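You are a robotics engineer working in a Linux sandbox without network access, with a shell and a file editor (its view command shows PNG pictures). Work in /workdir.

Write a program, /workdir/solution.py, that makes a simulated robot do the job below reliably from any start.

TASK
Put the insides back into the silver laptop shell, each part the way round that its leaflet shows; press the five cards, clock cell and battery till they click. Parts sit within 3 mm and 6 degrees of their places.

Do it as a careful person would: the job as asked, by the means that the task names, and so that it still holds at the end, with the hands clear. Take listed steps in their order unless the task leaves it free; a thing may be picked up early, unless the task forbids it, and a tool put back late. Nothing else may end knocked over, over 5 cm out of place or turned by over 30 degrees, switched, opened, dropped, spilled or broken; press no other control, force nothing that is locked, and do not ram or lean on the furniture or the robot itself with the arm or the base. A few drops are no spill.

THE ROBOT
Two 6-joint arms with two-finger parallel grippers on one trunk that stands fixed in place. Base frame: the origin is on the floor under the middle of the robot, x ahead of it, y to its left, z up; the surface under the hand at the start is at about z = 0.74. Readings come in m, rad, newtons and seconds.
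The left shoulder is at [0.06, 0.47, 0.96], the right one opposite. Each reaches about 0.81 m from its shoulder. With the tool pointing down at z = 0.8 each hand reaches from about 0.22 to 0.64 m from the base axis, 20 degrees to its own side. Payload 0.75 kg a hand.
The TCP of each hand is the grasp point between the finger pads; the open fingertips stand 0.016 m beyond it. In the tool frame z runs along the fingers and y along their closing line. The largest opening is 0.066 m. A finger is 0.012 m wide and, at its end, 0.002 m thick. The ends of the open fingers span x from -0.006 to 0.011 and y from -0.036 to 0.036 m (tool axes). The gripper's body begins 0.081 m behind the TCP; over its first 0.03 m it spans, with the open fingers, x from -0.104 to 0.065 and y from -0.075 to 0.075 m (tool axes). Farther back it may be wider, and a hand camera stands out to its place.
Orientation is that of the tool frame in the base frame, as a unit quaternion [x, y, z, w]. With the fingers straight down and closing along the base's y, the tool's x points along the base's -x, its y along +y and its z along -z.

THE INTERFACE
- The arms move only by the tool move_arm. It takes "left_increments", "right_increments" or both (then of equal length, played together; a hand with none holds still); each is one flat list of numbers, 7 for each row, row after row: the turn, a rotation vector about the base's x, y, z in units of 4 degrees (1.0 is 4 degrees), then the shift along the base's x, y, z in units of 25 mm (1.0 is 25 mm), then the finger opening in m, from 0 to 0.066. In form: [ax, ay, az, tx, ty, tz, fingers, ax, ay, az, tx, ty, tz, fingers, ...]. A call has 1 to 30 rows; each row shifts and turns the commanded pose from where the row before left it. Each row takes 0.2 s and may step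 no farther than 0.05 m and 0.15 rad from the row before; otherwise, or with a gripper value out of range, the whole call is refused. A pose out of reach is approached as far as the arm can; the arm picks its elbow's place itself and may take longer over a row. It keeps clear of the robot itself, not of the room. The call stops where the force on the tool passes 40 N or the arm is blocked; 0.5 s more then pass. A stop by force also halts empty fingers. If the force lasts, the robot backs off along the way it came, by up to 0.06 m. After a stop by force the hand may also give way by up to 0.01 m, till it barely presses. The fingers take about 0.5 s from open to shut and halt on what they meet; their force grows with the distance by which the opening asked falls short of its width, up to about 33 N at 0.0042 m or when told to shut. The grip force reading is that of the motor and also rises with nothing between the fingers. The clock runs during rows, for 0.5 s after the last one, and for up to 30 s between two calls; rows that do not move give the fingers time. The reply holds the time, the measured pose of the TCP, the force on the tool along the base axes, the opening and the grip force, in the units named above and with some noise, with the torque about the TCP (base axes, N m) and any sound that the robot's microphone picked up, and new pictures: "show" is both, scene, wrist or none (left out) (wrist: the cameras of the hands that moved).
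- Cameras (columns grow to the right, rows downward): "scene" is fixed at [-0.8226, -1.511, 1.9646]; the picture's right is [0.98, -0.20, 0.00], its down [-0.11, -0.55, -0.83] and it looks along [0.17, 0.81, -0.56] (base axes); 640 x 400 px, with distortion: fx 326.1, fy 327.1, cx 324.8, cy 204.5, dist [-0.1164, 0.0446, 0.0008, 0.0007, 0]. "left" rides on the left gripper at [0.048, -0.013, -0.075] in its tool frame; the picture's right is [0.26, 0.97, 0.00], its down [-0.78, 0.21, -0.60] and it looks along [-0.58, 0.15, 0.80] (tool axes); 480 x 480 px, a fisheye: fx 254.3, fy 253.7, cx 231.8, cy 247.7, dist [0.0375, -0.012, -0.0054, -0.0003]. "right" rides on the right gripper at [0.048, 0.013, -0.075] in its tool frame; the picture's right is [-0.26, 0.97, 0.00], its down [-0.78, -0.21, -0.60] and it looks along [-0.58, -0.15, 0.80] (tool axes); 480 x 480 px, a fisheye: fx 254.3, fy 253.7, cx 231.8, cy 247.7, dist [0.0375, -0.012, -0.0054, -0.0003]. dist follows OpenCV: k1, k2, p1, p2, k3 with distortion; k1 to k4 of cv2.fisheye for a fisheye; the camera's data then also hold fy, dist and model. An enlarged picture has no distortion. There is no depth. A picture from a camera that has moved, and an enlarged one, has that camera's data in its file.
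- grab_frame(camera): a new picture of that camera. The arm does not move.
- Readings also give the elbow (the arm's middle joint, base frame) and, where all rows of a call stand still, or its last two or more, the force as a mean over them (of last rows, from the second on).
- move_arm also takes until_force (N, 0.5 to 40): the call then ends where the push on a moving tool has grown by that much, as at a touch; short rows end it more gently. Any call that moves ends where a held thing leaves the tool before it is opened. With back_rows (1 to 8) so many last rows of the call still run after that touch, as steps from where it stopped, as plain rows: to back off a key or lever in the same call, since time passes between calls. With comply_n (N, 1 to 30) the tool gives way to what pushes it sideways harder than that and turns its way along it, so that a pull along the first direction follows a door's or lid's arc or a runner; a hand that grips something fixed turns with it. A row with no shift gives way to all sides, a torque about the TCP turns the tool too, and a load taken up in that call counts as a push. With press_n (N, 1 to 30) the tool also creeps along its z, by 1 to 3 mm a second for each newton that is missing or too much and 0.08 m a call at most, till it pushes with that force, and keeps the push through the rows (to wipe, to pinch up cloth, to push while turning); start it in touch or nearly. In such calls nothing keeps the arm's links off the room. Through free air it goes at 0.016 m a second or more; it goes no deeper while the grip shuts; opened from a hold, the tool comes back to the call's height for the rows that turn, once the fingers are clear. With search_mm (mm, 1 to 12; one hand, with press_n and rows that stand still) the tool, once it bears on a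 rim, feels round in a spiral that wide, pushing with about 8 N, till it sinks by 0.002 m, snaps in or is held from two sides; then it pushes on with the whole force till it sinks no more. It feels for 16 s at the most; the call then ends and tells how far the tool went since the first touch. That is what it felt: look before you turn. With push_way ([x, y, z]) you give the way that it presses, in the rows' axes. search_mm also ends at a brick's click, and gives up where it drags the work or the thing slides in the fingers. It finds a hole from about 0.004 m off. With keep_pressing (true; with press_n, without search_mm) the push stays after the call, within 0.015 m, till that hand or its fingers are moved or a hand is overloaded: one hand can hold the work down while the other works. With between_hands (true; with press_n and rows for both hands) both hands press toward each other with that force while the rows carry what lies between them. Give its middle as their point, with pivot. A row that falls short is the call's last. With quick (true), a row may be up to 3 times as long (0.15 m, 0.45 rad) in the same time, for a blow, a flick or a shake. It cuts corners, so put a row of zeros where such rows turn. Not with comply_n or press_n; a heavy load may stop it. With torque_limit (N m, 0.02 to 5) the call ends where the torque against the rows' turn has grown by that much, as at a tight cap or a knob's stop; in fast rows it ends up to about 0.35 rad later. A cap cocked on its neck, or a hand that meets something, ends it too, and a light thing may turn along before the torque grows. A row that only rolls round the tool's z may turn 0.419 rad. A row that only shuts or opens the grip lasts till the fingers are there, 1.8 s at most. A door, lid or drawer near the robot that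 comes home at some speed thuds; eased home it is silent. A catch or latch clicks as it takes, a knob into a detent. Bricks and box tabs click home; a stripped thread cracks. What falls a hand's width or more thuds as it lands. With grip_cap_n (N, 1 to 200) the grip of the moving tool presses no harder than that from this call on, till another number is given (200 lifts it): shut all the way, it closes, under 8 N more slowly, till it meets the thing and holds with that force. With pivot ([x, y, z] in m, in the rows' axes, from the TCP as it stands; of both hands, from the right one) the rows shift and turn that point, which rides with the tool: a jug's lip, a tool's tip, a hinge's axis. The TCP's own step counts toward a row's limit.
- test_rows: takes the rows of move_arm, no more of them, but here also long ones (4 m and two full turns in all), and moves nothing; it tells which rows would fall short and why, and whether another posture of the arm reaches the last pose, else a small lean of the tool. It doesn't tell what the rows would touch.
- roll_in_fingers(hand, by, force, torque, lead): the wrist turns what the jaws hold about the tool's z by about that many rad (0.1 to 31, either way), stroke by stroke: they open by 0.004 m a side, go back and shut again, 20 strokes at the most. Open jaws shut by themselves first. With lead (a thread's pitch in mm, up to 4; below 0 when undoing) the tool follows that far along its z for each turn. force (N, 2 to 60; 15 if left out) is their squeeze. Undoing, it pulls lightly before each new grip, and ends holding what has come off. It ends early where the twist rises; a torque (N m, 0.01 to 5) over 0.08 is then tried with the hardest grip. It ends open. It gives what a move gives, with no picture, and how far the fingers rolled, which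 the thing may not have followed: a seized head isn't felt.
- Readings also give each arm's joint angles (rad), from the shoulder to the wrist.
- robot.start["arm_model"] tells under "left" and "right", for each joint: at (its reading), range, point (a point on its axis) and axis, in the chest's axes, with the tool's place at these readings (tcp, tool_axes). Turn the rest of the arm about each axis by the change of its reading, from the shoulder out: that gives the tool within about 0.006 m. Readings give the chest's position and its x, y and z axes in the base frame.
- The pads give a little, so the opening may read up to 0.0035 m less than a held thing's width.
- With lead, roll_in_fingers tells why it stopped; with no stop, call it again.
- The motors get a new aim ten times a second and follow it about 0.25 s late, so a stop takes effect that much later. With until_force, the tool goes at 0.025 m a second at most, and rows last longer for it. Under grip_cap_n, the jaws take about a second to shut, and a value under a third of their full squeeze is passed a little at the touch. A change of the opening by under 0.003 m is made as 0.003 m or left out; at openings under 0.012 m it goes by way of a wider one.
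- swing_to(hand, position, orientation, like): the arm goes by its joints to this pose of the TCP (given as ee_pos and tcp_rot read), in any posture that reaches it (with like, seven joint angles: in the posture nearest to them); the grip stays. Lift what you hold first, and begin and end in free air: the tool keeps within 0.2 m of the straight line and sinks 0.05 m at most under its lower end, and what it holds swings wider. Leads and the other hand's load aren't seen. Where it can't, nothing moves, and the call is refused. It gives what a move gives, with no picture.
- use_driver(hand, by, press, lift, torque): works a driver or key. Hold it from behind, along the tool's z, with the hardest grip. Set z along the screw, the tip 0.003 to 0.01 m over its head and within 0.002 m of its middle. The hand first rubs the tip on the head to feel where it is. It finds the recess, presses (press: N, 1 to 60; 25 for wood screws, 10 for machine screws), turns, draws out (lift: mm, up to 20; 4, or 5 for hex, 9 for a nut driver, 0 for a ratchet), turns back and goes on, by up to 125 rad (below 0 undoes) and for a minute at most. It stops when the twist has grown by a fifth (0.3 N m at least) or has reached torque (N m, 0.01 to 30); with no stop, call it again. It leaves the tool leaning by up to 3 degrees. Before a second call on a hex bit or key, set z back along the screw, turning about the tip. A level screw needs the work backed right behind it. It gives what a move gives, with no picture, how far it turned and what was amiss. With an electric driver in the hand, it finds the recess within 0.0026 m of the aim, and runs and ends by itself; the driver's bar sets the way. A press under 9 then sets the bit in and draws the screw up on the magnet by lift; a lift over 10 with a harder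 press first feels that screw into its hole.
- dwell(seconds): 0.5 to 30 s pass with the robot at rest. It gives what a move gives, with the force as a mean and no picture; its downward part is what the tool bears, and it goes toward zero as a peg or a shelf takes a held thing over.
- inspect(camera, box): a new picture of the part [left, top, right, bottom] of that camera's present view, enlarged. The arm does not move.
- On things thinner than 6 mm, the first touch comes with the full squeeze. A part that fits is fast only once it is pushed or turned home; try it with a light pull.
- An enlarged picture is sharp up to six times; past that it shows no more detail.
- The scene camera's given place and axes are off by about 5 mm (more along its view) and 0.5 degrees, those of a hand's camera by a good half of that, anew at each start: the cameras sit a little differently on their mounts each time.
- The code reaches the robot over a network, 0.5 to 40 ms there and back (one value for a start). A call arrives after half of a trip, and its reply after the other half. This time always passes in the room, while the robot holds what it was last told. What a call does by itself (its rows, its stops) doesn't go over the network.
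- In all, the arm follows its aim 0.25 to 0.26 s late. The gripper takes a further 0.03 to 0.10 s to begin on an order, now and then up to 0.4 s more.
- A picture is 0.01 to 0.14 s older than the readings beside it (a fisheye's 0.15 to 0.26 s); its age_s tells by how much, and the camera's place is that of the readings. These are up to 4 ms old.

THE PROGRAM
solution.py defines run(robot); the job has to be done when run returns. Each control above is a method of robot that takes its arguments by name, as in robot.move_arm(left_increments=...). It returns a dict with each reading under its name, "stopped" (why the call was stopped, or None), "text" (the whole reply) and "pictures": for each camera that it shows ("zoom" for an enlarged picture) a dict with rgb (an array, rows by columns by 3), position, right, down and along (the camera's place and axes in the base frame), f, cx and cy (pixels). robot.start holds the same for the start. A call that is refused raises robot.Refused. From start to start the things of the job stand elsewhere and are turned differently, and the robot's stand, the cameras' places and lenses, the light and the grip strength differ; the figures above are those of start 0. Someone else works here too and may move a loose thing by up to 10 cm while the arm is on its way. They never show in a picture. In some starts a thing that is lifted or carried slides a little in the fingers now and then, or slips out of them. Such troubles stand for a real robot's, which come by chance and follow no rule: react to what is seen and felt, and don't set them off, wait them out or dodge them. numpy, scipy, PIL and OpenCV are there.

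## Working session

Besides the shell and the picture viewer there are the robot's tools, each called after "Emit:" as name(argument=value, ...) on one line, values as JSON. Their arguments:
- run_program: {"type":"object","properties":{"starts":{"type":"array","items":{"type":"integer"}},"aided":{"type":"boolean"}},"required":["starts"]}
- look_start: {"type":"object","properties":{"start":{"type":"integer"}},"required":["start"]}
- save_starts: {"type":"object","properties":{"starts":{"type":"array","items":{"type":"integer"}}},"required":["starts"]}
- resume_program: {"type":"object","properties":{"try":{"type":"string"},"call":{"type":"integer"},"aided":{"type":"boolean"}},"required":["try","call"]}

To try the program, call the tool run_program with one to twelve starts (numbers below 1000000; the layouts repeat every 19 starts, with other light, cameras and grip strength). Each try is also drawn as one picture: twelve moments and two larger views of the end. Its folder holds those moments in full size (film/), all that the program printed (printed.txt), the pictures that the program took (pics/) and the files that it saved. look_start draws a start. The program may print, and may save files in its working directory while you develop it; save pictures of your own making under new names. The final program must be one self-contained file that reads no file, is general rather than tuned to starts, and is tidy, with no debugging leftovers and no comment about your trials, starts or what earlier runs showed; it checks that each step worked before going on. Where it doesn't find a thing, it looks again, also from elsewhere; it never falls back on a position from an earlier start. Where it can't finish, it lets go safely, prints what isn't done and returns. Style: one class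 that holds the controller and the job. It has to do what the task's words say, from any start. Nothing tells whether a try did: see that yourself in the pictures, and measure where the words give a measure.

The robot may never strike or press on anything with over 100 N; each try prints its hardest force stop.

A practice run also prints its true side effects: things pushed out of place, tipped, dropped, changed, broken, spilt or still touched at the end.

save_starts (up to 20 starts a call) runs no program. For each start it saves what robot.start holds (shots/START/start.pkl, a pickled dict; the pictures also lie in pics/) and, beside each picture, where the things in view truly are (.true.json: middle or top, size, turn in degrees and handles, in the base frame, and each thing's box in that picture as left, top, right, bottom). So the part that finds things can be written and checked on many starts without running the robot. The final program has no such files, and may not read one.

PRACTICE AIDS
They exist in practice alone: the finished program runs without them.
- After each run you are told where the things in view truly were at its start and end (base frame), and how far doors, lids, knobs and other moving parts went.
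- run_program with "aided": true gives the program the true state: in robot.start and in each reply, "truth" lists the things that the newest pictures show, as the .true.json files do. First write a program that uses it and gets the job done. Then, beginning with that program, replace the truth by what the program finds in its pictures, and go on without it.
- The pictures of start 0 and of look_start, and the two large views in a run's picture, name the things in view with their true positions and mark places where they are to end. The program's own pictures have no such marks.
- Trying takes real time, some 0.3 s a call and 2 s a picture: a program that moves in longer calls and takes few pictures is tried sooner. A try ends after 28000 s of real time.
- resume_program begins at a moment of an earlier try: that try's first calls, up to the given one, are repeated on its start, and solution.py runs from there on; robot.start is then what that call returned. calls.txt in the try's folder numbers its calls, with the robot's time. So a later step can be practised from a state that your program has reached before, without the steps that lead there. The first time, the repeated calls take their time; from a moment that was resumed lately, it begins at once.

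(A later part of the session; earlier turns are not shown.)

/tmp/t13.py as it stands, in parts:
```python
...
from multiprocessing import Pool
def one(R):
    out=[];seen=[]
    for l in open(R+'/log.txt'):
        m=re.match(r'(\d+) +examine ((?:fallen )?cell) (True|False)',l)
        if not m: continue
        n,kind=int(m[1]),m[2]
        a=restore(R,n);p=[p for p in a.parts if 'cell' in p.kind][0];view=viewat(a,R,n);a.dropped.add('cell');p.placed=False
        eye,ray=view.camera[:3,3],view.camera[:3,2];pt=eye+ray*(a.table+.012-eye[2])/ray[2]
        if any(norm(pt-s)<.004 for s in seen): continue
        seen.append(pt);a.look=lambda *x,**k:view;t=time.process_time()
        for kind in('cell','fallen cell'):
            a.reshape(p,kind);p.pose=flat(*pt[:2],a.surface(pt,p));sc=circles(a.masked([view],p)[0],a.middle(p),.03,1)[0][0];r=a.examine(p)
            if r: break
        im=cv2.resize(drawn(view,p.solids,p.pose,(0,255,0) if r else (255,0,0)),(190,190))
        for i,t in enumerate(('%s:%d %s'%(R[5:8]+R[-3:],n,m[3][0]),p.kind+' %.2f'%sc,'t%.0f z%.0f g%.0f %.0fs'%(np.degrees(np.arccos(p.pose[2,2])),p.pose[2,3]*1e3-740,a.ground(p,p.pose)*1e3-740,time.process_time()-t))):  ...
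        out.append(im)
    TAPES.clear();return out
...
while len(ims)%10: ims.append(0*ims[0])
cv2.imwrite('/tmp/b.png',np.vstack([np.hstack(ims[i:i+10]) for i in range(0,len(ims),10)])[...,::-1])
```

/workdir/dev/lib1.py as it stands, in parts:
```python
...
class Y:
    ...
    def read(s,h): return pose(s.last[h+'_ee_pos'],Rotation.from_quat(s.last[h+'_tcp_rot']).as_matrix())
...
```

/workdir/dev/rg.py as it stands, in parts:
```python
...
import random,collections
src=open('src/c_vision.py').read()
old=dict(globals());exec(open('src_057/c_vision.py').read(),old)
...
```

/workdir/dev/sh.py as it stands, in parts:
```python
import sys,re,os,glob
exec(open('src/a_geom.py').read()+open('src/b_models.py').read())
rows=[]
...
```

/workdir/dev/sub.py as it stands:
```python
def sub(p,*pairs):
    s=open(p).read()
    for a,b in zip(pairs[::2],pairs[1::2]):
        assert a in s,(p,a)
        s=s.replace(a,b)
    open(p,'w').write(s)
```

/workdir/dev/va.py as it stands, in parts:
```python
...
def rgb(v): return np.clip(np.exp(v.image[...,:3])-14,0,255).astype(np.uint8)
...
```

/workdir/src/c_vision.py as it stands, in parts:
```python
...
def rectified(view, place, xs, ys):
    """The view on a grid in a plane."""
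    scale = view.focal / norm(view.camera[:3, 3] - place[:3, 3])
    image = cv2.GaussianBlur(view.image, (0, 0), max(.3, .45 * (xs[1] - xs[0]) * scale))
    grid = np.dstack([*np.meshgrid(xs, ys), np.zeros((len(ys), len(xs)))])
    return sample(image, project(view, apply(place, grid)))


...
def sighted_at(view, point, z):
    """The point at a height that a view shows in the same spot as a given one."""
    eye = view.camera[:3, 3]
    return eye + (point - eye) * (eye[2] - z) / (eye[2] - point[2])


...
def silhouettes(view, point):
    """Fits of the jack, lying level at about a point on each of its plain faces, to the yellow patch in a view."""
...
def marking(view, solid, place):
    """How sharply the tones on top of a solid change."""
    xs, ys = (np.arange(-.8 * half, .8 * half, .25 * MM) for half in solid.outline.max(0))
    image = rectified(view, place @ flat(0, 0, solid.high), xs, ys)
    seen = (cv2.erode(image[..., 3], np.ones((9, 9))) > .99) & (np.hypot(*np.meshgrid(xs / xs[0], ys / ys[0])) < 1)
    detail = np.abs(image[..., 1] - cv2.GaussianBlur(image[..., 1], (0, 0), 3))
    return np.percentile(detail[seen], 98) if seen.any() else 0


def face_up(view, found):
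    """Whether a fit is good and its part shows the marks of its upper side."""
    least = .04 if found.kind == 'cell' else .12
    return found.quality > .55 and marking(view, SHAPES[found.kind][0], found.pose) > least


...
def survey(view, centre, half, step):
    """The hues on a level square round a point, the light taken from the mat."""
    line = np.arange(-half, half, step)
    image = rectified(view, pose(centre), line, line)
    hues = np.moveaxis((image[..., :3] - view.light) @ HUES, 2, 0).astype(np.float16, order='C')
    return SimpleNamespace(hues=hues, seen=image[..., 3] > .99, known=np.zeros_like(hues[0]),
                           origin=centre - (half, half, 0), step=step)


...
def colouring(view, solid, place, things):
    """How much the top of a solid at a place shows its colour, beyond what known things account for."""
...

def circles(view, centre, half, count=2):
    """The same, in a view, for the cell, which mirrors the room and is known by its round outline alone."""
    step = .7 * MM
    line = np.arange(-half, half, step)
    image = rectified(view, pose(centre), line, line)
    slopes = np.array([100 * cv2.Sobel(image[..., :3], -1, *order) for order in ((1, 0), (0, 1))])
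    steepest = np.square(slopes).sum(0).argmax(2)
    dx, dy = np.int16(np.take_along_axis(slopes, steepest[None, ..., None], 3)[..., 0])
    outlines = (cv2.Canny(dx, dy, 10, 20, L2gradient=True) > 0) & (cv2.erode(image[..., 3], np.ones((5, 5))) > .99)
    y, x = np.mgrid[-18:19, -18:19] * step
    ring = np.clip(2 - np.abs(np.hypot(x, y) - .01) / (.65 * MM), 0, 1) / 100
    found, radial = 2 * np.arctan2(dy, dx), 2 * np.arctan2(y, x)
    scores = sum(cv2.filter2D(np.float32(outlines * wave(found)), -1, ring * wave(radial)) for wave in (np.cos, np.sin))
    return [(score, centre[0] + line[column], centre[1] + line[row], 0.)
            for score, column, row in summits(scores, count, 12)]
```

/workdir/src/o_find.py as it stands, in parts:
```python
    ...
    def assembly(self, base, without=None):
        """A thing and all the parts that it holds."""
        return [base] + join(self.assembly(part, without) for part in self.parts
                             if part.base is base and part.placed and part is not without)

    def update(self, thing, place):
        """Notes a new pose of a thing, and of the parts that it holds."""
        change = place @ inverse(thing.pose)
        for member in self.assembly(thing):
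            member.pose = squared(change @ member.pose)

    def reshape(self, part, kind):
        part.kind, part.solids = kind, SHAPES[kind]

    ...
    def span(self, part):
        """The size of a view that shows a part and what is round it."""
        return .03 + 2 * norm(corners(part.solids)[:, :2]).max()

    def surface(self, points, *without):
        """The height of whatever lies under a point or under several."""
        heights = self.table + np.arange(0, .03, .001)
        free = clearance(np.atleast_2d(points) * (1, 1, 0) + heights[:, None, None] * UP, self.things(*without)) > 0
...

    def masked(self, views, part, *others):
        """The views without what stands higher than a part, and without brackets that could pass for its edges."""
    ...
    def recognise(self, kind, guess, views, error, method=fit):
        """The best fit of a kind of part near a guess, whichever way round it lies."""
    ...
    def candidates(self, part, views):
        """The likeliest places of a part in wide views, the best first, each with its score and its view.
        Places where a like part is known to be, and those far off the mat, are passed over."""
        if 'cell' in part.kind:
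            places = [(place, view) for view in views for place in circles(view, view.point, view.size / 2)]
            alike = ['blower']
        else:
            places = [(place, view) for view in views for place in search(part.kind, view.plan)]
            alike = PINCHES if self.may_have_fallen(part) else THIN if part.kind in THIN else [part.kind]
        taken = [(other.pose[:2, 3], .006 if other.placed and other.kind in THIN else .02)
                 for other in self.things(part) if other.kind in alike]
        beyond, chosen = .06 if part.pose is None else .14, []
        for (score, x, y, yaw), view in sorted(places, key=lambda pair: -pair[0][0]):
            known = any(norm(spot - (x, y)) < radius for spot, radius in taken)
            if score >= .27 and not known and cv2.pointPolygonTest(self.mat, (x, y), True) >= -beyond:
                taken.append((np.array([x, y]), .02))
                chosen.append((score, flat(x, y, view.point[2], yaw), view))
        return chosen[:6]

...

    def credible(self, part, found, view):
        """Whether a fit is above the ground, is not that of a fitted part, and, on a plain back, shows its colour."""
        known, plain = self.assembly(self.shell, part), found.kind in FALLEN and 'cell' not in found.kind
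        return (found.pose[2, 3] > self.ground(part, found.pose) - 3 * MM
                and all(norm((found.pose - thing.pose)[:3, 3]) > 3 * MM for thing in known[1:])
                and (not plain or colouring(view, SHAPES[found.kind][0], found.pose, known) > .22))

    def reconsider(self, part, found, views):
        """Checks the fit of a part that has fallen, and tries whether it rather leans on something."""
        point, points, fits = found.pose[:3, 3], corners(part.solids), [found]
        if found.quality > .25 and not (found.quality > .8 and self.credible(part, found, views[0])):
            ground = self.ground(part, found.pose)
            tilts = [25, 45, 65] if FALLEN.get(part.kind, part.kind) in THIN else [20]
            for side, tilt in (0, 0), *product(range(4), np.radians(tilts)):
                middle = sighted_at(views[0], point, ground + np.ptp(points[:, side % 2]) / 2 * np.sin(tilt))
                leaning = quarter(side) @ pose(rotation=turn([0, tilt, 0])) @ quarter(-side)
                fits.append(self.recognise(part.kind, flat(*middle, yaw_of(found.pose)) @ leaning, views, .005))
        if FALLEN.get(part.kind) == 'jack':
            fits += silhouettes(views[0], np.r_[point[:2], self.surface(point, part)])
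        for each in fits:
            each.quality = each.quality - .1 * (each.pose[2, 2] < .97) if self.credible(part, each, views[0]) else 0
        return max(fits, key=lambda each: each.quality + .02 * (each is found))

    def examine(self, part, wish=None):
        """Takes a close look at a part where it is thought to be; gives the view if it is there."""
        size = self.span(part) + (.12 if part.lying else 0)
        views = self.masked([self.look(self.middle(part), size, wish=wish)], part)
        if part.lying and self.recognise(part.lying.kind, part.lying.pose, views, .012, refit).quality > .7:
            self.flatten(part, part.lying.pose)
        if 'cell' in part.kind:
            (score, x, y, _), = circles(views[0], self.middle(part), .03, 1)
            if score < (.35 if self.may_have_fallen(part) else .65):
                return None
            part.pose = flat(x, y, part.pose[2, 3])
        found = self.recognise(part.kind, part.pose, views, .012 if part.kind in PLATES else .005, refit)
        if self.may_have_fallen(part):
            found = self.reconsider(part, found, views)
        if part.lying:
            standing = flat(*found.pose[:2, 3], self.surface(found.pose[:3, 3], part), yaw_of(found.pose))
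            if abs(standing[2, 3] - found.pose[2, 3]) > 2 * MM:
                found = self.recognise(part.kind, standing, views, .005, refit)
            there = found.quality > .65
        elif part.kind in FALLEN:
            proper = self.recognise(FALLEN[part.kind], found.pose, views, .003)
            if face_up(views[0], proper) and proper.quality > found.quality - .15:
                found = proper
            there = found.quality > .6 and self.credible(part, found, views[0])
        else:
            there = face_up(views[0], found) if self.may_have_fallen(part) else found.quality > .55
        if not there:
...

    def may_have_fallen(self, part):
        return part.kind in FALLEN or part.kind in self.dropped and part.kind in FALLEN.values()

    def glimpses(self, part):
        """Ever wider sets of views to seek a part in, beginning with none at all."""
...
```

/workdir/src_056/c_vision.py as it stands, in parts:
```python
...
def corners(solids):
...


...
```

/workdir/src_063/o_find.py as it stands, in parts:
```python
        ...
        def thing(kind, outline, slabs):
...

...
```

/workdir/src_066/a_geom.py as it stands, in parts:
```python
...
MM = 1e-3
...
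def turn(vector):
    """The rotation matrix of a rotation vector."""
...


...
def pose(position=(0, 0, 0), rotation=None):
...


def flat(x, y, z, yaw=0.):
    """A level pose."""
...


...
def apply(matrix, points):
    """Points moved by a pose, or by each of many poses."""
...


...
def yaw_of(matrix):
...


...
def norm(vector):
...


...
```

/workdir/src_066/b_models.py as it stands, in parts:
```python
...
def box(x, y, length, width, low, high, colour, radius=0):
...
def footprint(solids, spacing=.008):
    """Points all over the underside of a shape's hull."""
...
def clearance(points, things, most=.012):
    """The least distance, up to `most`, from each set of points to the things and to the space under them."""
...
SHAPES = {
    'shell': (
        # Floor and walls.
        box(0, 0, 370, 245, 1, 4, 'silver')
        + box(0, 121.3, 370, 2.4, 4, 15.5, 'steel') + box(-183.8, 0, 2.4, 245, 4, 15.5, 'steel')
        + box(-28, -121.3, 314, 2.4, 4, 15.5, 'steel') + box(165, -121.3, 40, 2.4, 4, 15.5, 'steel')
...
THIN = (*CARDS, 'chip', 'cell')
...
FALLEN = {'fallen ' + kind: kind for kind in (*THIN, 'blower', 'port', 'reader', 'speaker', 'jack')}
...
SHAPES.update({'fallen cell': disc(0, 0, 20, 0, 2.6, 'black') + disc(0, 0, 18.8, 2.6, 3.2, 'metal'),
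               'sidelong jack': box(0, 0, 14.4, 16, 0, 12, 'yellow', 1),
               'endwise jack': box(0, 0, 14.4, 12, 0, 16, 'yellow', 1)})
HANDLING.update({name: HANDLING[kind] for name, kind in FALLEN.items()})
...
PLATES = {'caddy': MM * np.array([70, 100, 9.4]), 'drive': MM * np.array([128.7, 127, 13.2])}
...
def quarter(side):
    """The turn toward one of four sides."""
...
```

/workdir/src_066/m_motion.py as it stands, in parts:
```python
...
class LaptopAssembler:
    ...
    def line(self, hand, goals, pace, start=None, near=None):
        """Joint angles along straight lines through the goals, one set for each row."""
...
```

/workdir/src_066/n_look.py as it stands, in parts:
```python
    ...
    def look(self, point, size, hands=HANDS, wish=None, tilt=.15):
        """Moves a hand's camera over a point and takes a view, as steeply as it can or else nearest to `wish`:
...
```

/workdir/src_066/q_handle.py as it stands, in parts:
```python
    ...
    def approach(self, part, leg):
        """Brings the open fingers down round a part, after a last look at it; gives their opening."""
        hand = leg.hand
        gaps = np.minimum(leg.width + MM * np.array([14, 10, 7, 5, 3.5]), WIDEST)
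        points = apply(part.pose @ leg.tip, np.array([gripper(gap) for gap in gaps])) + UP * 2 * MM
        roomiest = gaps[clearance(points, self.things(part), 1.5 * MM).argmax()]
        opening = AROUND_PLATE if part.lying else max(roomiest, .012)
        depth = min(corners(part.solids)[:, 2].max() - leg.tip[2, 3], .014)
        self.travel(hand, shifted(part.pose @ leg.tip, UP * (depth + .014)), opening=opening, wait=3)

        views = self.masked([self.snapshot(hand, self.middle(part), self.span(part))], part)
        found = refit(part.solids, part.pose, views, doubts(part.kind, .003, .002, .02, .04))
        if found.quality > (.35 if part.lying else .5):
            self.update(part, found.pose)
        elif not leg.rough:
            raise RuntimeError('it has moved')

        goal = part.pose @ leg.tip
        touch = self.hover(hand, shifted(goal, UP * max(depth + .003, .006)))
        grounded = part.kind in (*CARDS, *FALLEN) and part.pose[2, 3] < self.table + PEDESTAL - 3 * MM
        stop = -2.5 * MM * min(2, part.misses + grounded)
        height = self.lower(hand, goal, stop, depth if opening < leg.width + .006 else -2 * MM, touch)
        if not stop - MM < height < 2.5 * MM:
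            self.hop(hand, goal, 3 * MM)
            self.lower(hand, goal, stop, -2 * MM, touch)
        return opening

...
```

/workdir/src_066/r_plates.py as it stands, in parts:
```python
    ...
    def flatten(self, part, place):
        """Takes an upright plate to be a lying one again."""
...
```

View /tmp/a.png

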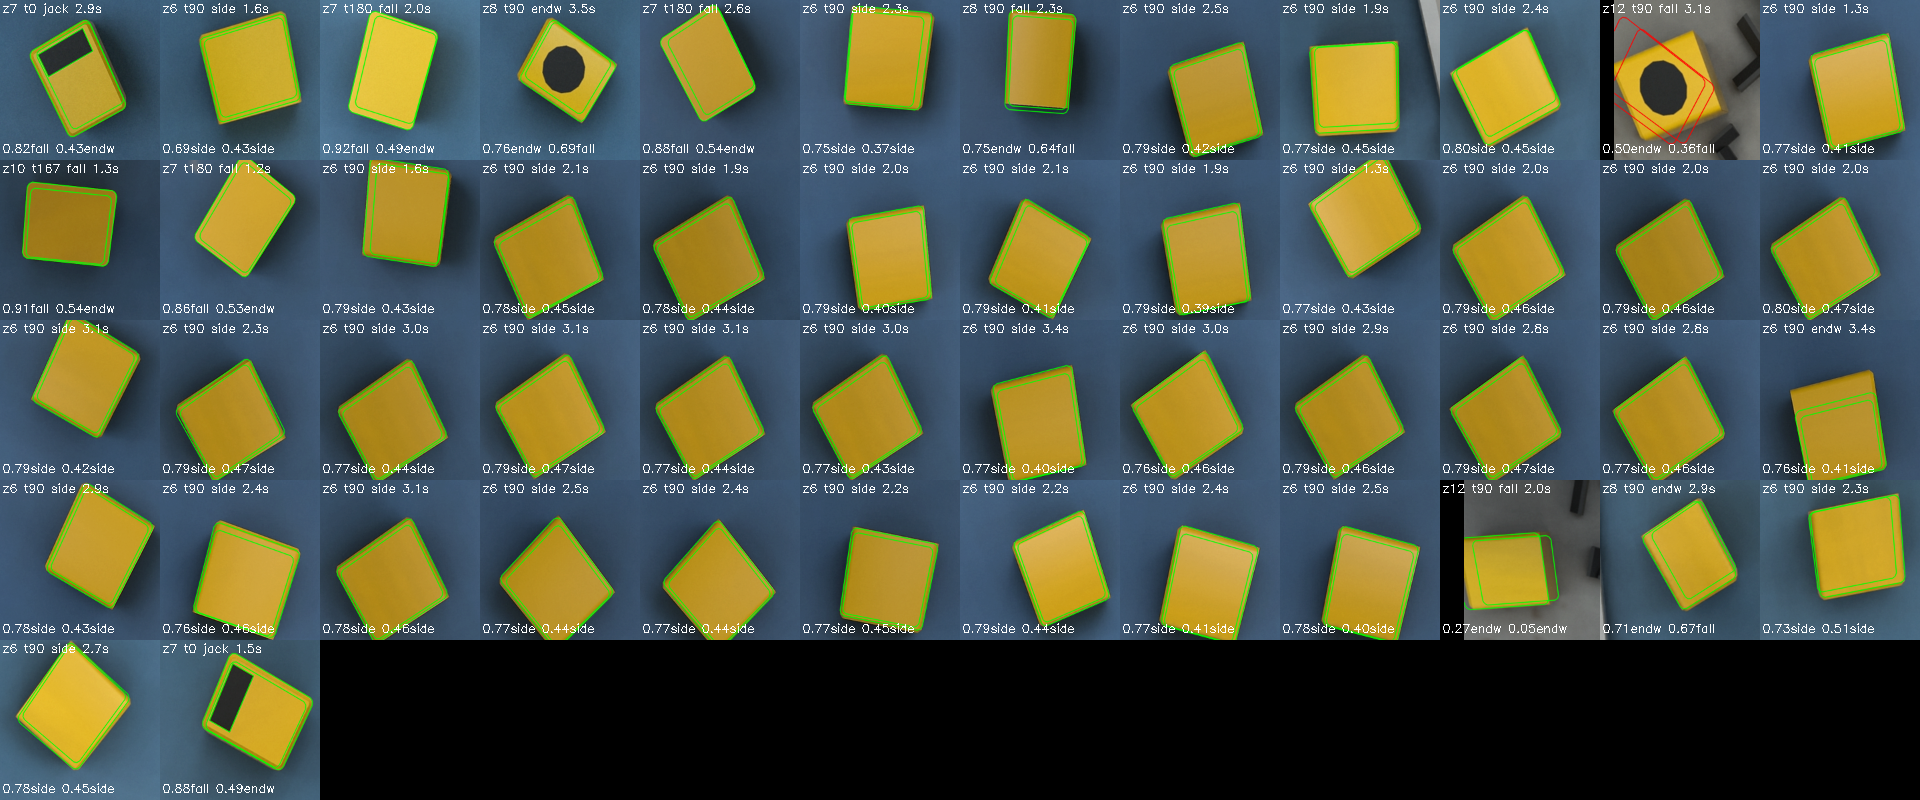

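View /tmp/b.png

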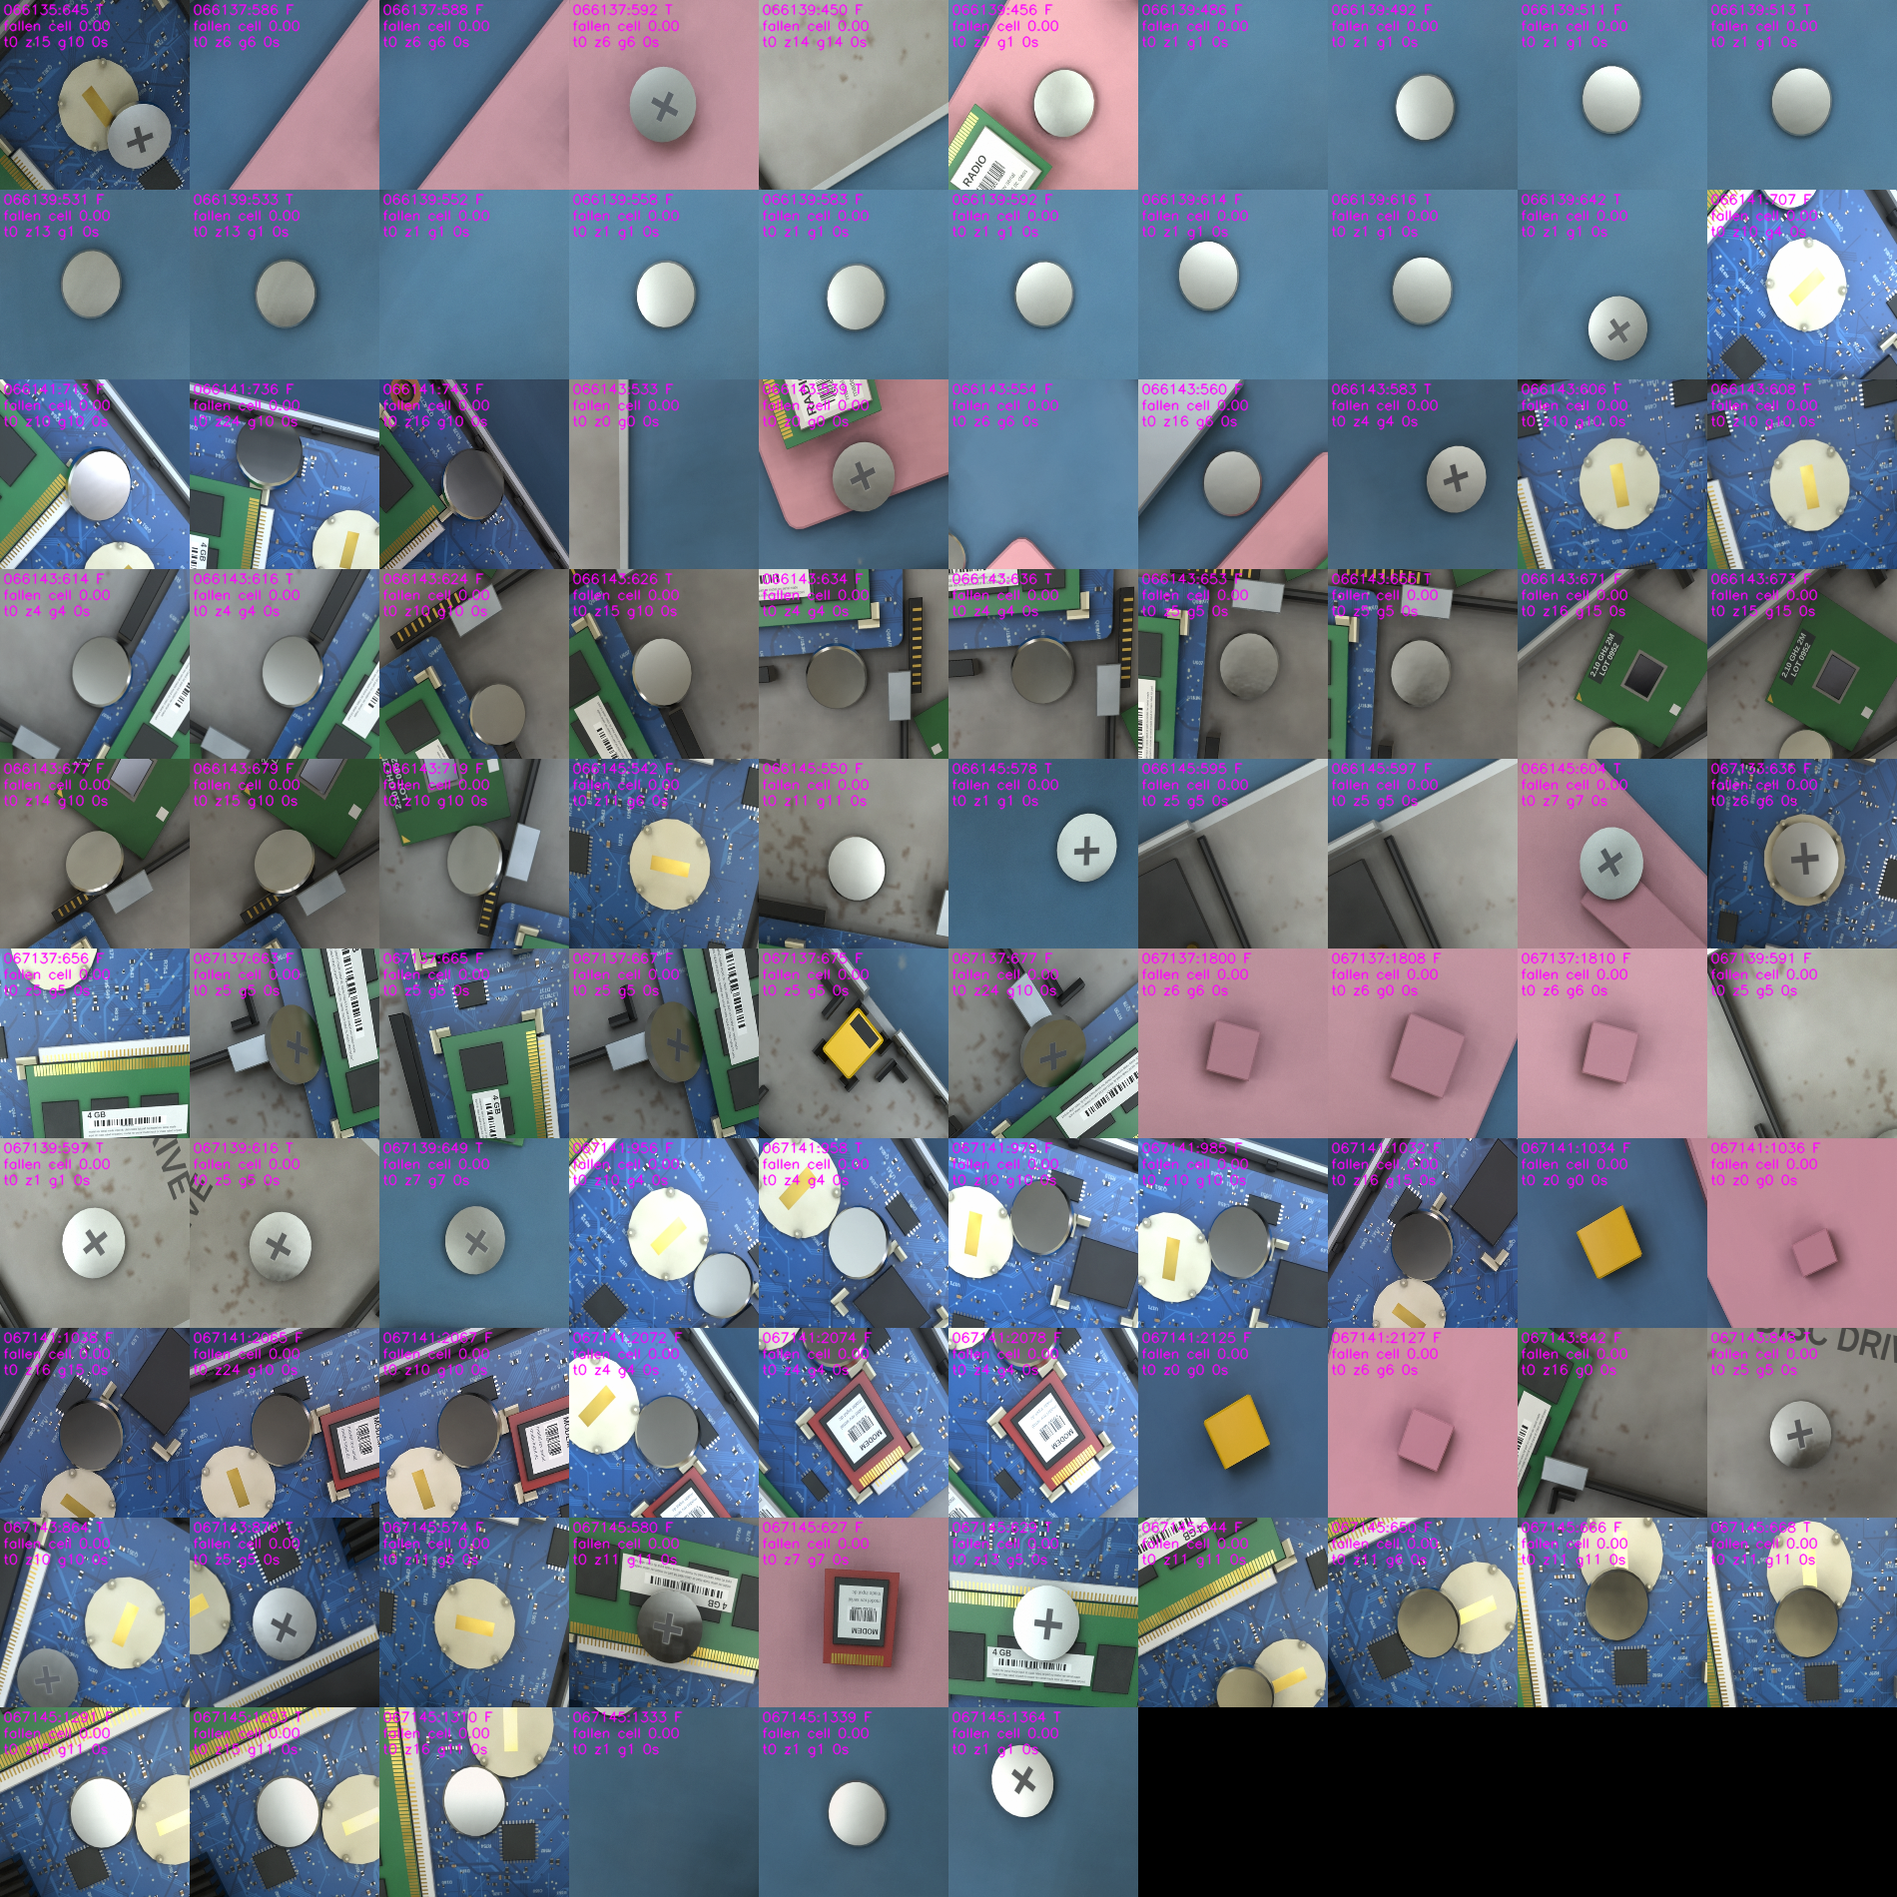

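```bash
cd /workdir && python3 - <<'EOF'
exec(open('dev/sub.py').read())
sub('src/b_models.py',"box(0, 0, 14.4, 16, 0, 12, 'yellow', 1)","box(0, 0, 14.2, 15.8, 0, 11.8, 'yellow')","box(0, 0, 14.4, 12, 0, 16, 'yellow', 1)","box(0, 0, 14.2, 11.8, 0, 15.8, 'yellow')")
sub('/tmp/t13.py',"view.camera[:3,2];","view.camera[:3,:3]@np.r_[(240-view.centre)/view.focal,1];",
"seen.append(pt);","seen.append(pt);h=rgb(view)[200:280,200:280].reshape(-1,3).std(0).max()\n        if h<6: continue\n        ")
EOF
time python3 /tmp/t13.py
```

```text
59
real	1m2.310s
user	1m48.349s
sys	0m2.221s
```

View /tmp/b.png

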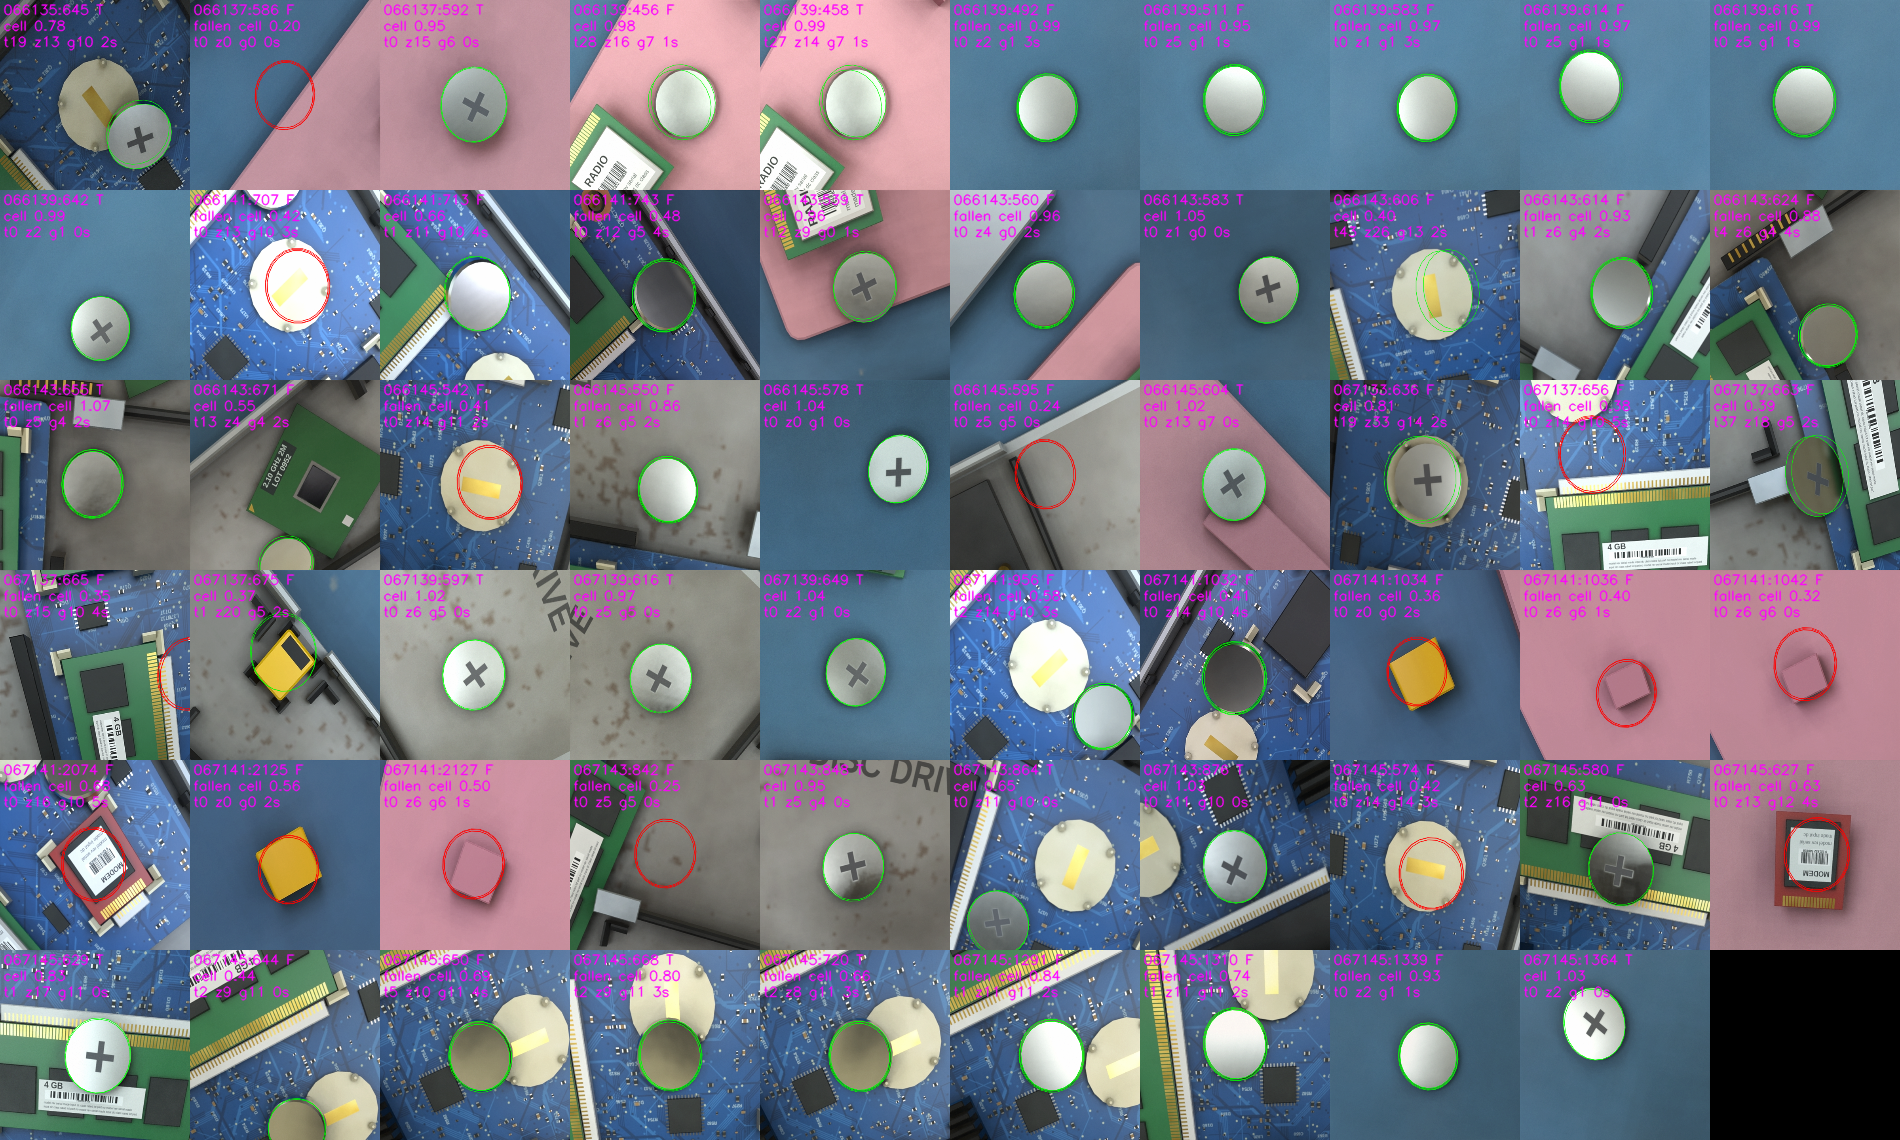

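```bash
cd /workdir && python3 - <<'EOF'
exec(open('dev/sub.py').read())
p='src/o_find.py';c='src/c_vision.py'
sub(c,'''def circles(view, centre, half, count=2):
    """The same, in a view, for the cell, which mirrors the room and is known by its round outline alone."""''',
'''def circles(view, plane, half, count=2):
    """The same, in a plane in a view, for the cell, which mirrors the room and is known by its round outline alone."""''',
"    image = rectified(view, pose(centre), line, line)\n    slopes","    image = rectified(view, plane, line, line)\n    slopes",
"[(score, centre[0] + line[column], centre[1] + line[row], 0.)","[(score, *apply(plane, (line[column], line[row], 0))[:2], 0.)",
'''    xs, ys = (np.arange(-.8 * half, .8 * half, .25 * MM) for half in solid.outline.max(0))
''','''    share = .55 if solid.colour == 'metal' else .8
    xs, ys = (np.arange(-half, half, .25 * MM) for half in share * solid.outline.max(0))
''')
s=open(p).read()
i=s.index('    def credible(self');j=s.index('    def may_have_fallen(self')
s=s[:i]+'''    def credible(self, part, found, view):
        """Whether a fit is above the ground, is not that of a fitted part, and, on a plain back, shows its colour."""
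        known = self.assembly(self.shell, part)
        return (found.pose[2, 3] > self.ground(part, found.pose) - 3 * MM
                and all(norm((found.pose - thing.pose)[:3, 3]) > 3 * MM for thing in known[1:])
                and (found.kind not in FALLEN or colouring(view, SHAPES[found.kind][0], found.pose, known) > .22))

    def reconsider(self, part, found, views):
        """Checks the fit of a part that has fallen, and tries whether it rather leans on something."""
        point, points, fits = found.pose[:3, 3], corners(part.solids), [found]
        if FALLEN.get(part.kind) == 'jack':
            fits += silhouettes(views[0], np.r_[point[:2], self.surface(point, part)])
        if found.quality > .25 and not any(each.quality > .8 and self.credible(part, each, views[0]) for each in fits):
            ground = self.ground(part, found.pose)
            tilts = [25, 45, 65] if FALLEN.get(part.kind, part.kind) in THIN else [20]
            for side, tilt in (0, 0), *product(range(4), np.radians(tilts)):
                middle = sighted_at(views[0], point, ground + np.ptp(points[:, side % 2]) / 2 * np.sin(tilt))
                leaning = quarter(side) @ pose(rotation=turn([0, tilt, 0])) @ quarter(-side)
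                fits.append(self.recognise(part.kind, flat(*middle, yaw_of(found.pose)) @ leaning, views, .005))
        for each in fits:
            each.quality = each.quality - .1 * (each.pose[2, 2] < .97) if self.credible(part, each, views[0]) else 0
        return max(fits, key=lambda each: each.quality + .02 * (each is found))

    def identify_cell(self, part, view):
        """The fit of the cell in a close view, if it is there. Once fallen, it rests on whatever is under it."""
        fallen, middle, fits = self.may_have_fallen(part), self.middle(part), []
        for heading, tilt in np.radians([(0, 0), *product(range(0, 360, 45), (18, 36) if fallen else ())]):
            rotation = turn(tilt * np.array([np.cos(heading), np.sin(heading), 0]))
            (score, x, y, _), = circles(view, pose(middle, rotation), .03, 1)
            top, z = np.array([x, y, middle[2]]), part.pose[2, 3]
            if fallen:
                z = self.ground(part, pose(top)) + .01 * np.sin(tilt) if tilt else self.surface(top, part)
            rise = rotation[:, 2] * SHAPES['cell'][0].high
            place = pose(sighted_at(view, top, z + rise[2]) - rise, rotation)
            sunk = min(0, clearance(apply(place, footprint(part.solids)), self.assembly(self.shell, part)))
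            fits.append(SimpleNamespace(kind='cell', pose=place, quality=score, rank=score - tilt / 5 + 15 * sunk))
        found = max(fits, key=lambda each: each.rank)
        if found.quality < .65:
            return None
        if fallen and not face_up(view, found):
            found.kind = 'fallen cell'
            return found if part.kind == found.kind else None
        finer = self.recognise('cell', found.pose, [view], .005, refit)
        return finer if finer.quality > .8 else found

    def identify(self, part, views):
        """The fit of a part in a close view, if it is there. One that is sought as fallen may prove to lie face up."""
        if 'cell' in part.kind:
            return self.identify_cell(part, views[0])
        found = self.recognise(part.kind, part.pose, views, .012 if part.kind in PLATES else .005, refit)
        if part.lying:
            standing = flat(*found.pose[:2, 3], self.surface(found.pose[:3, 3], part), yaw_of(found.pose))
            if abs(standing[2, 3] - found.pose[2, 3]) > 2 * MM:
                found = self.recognise(part.kind, standing, views, .005, refit)
            return found if found.quality > .65 else None
        if not self.may_have_fallen(part):
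            return found if found.quality > .55 else None
        found = self.reconsider(part, found, views)
        if part.kind not in FALLEN:
            return found if face_up(views[0], found) else None
        proper = self.recognise(FALLEN[part.kind], found.pose, views, .003)
        if face_up(views[0], proper) and proper.quality > found.quality - .2 and self.credible(part, proper, views[0]):
            found = proper
        return found if found.quality > .6 else None

    def examine(self, part, wish=None):
        """Takes a close look at a part where it is thought to be; gives the view if it is there."""
        size = self.span(part) + (.12 if part.lying else 0)
        views = self.masked([self.look(self.middle(part), size, wish=wish)], part)
        if part.lying and self.recognise(part.lying.kind, part.lying.pose, views, .012, refit).quality > .7:
            self.flatten(part, part.lying.pose)
        found = self.identify(part, views)
        if not found:
            return None
        self.reshape(part, found.kind)
        self.update(part, found.pose)
        return views[0]

'''+s[j:]
open(p,'w').write(s)
sub(p,"circles(view, view.point, view.size / 2)","circles(view, pose(view.point), view.size / 2)",
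'''        if part.lying:
            self.flatten(part, part.lying.pose)
        for views in self.glimpses(part):
''','''        if part.lying:
            self.flatten(part, part.lying.pose)
        for views in self.glimpses(part):
            part.placed = part.placed and not views
''')
sub('src/q_handle.py',"        elif not leg.rough:\n            raise RuntimeError('it has moved')","        elif not (leg.rough or part.placed or self.may_have_fallen(part) and part.kind not in self.doubted):\n            raise RuntimeError('it has moved')")
sub('src/q_handle.py'," and part.kind not in self.doubted","")
sub('/tmp/t13.py',"sc=circles(a.masked([view],p)[0],a.middle(p),.03,1)[0][0];r=a.examine(p)","Q.clear();r=a.examine(p);sc=max(Q)",
"def one(R):","Q=[];_c=circles\ndef circles(*x):\n    r=_c(*x);Q.append(r[0][0]);return r\ndef one(R):","        if h<6: continue\n","        if h<2.5: continue\n","range(0,len(ims),10)","range(0,len(ims),11)","%10","%11","i+10","i+11","(190,190)","(180,180)")
EOF
grep -n "circles(" src/*.py; time python3 /tmp/t13.py; grep -n "placed" src/r_plates.py
```

```text
src/c_vision.py:419:def circles(view, plane, half, count=2):
src/o_find.py:161:            places = [(place, view) for view in views for place in circles(view, pose(view.point), view.size / 2)]
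src/o_find.py:246:            (score, x, y, _), = circles(view, pose(middle, rotation), .03, 1)
68
real	1m36.162s
user	2m49.858s
sys	0m2.821s
```

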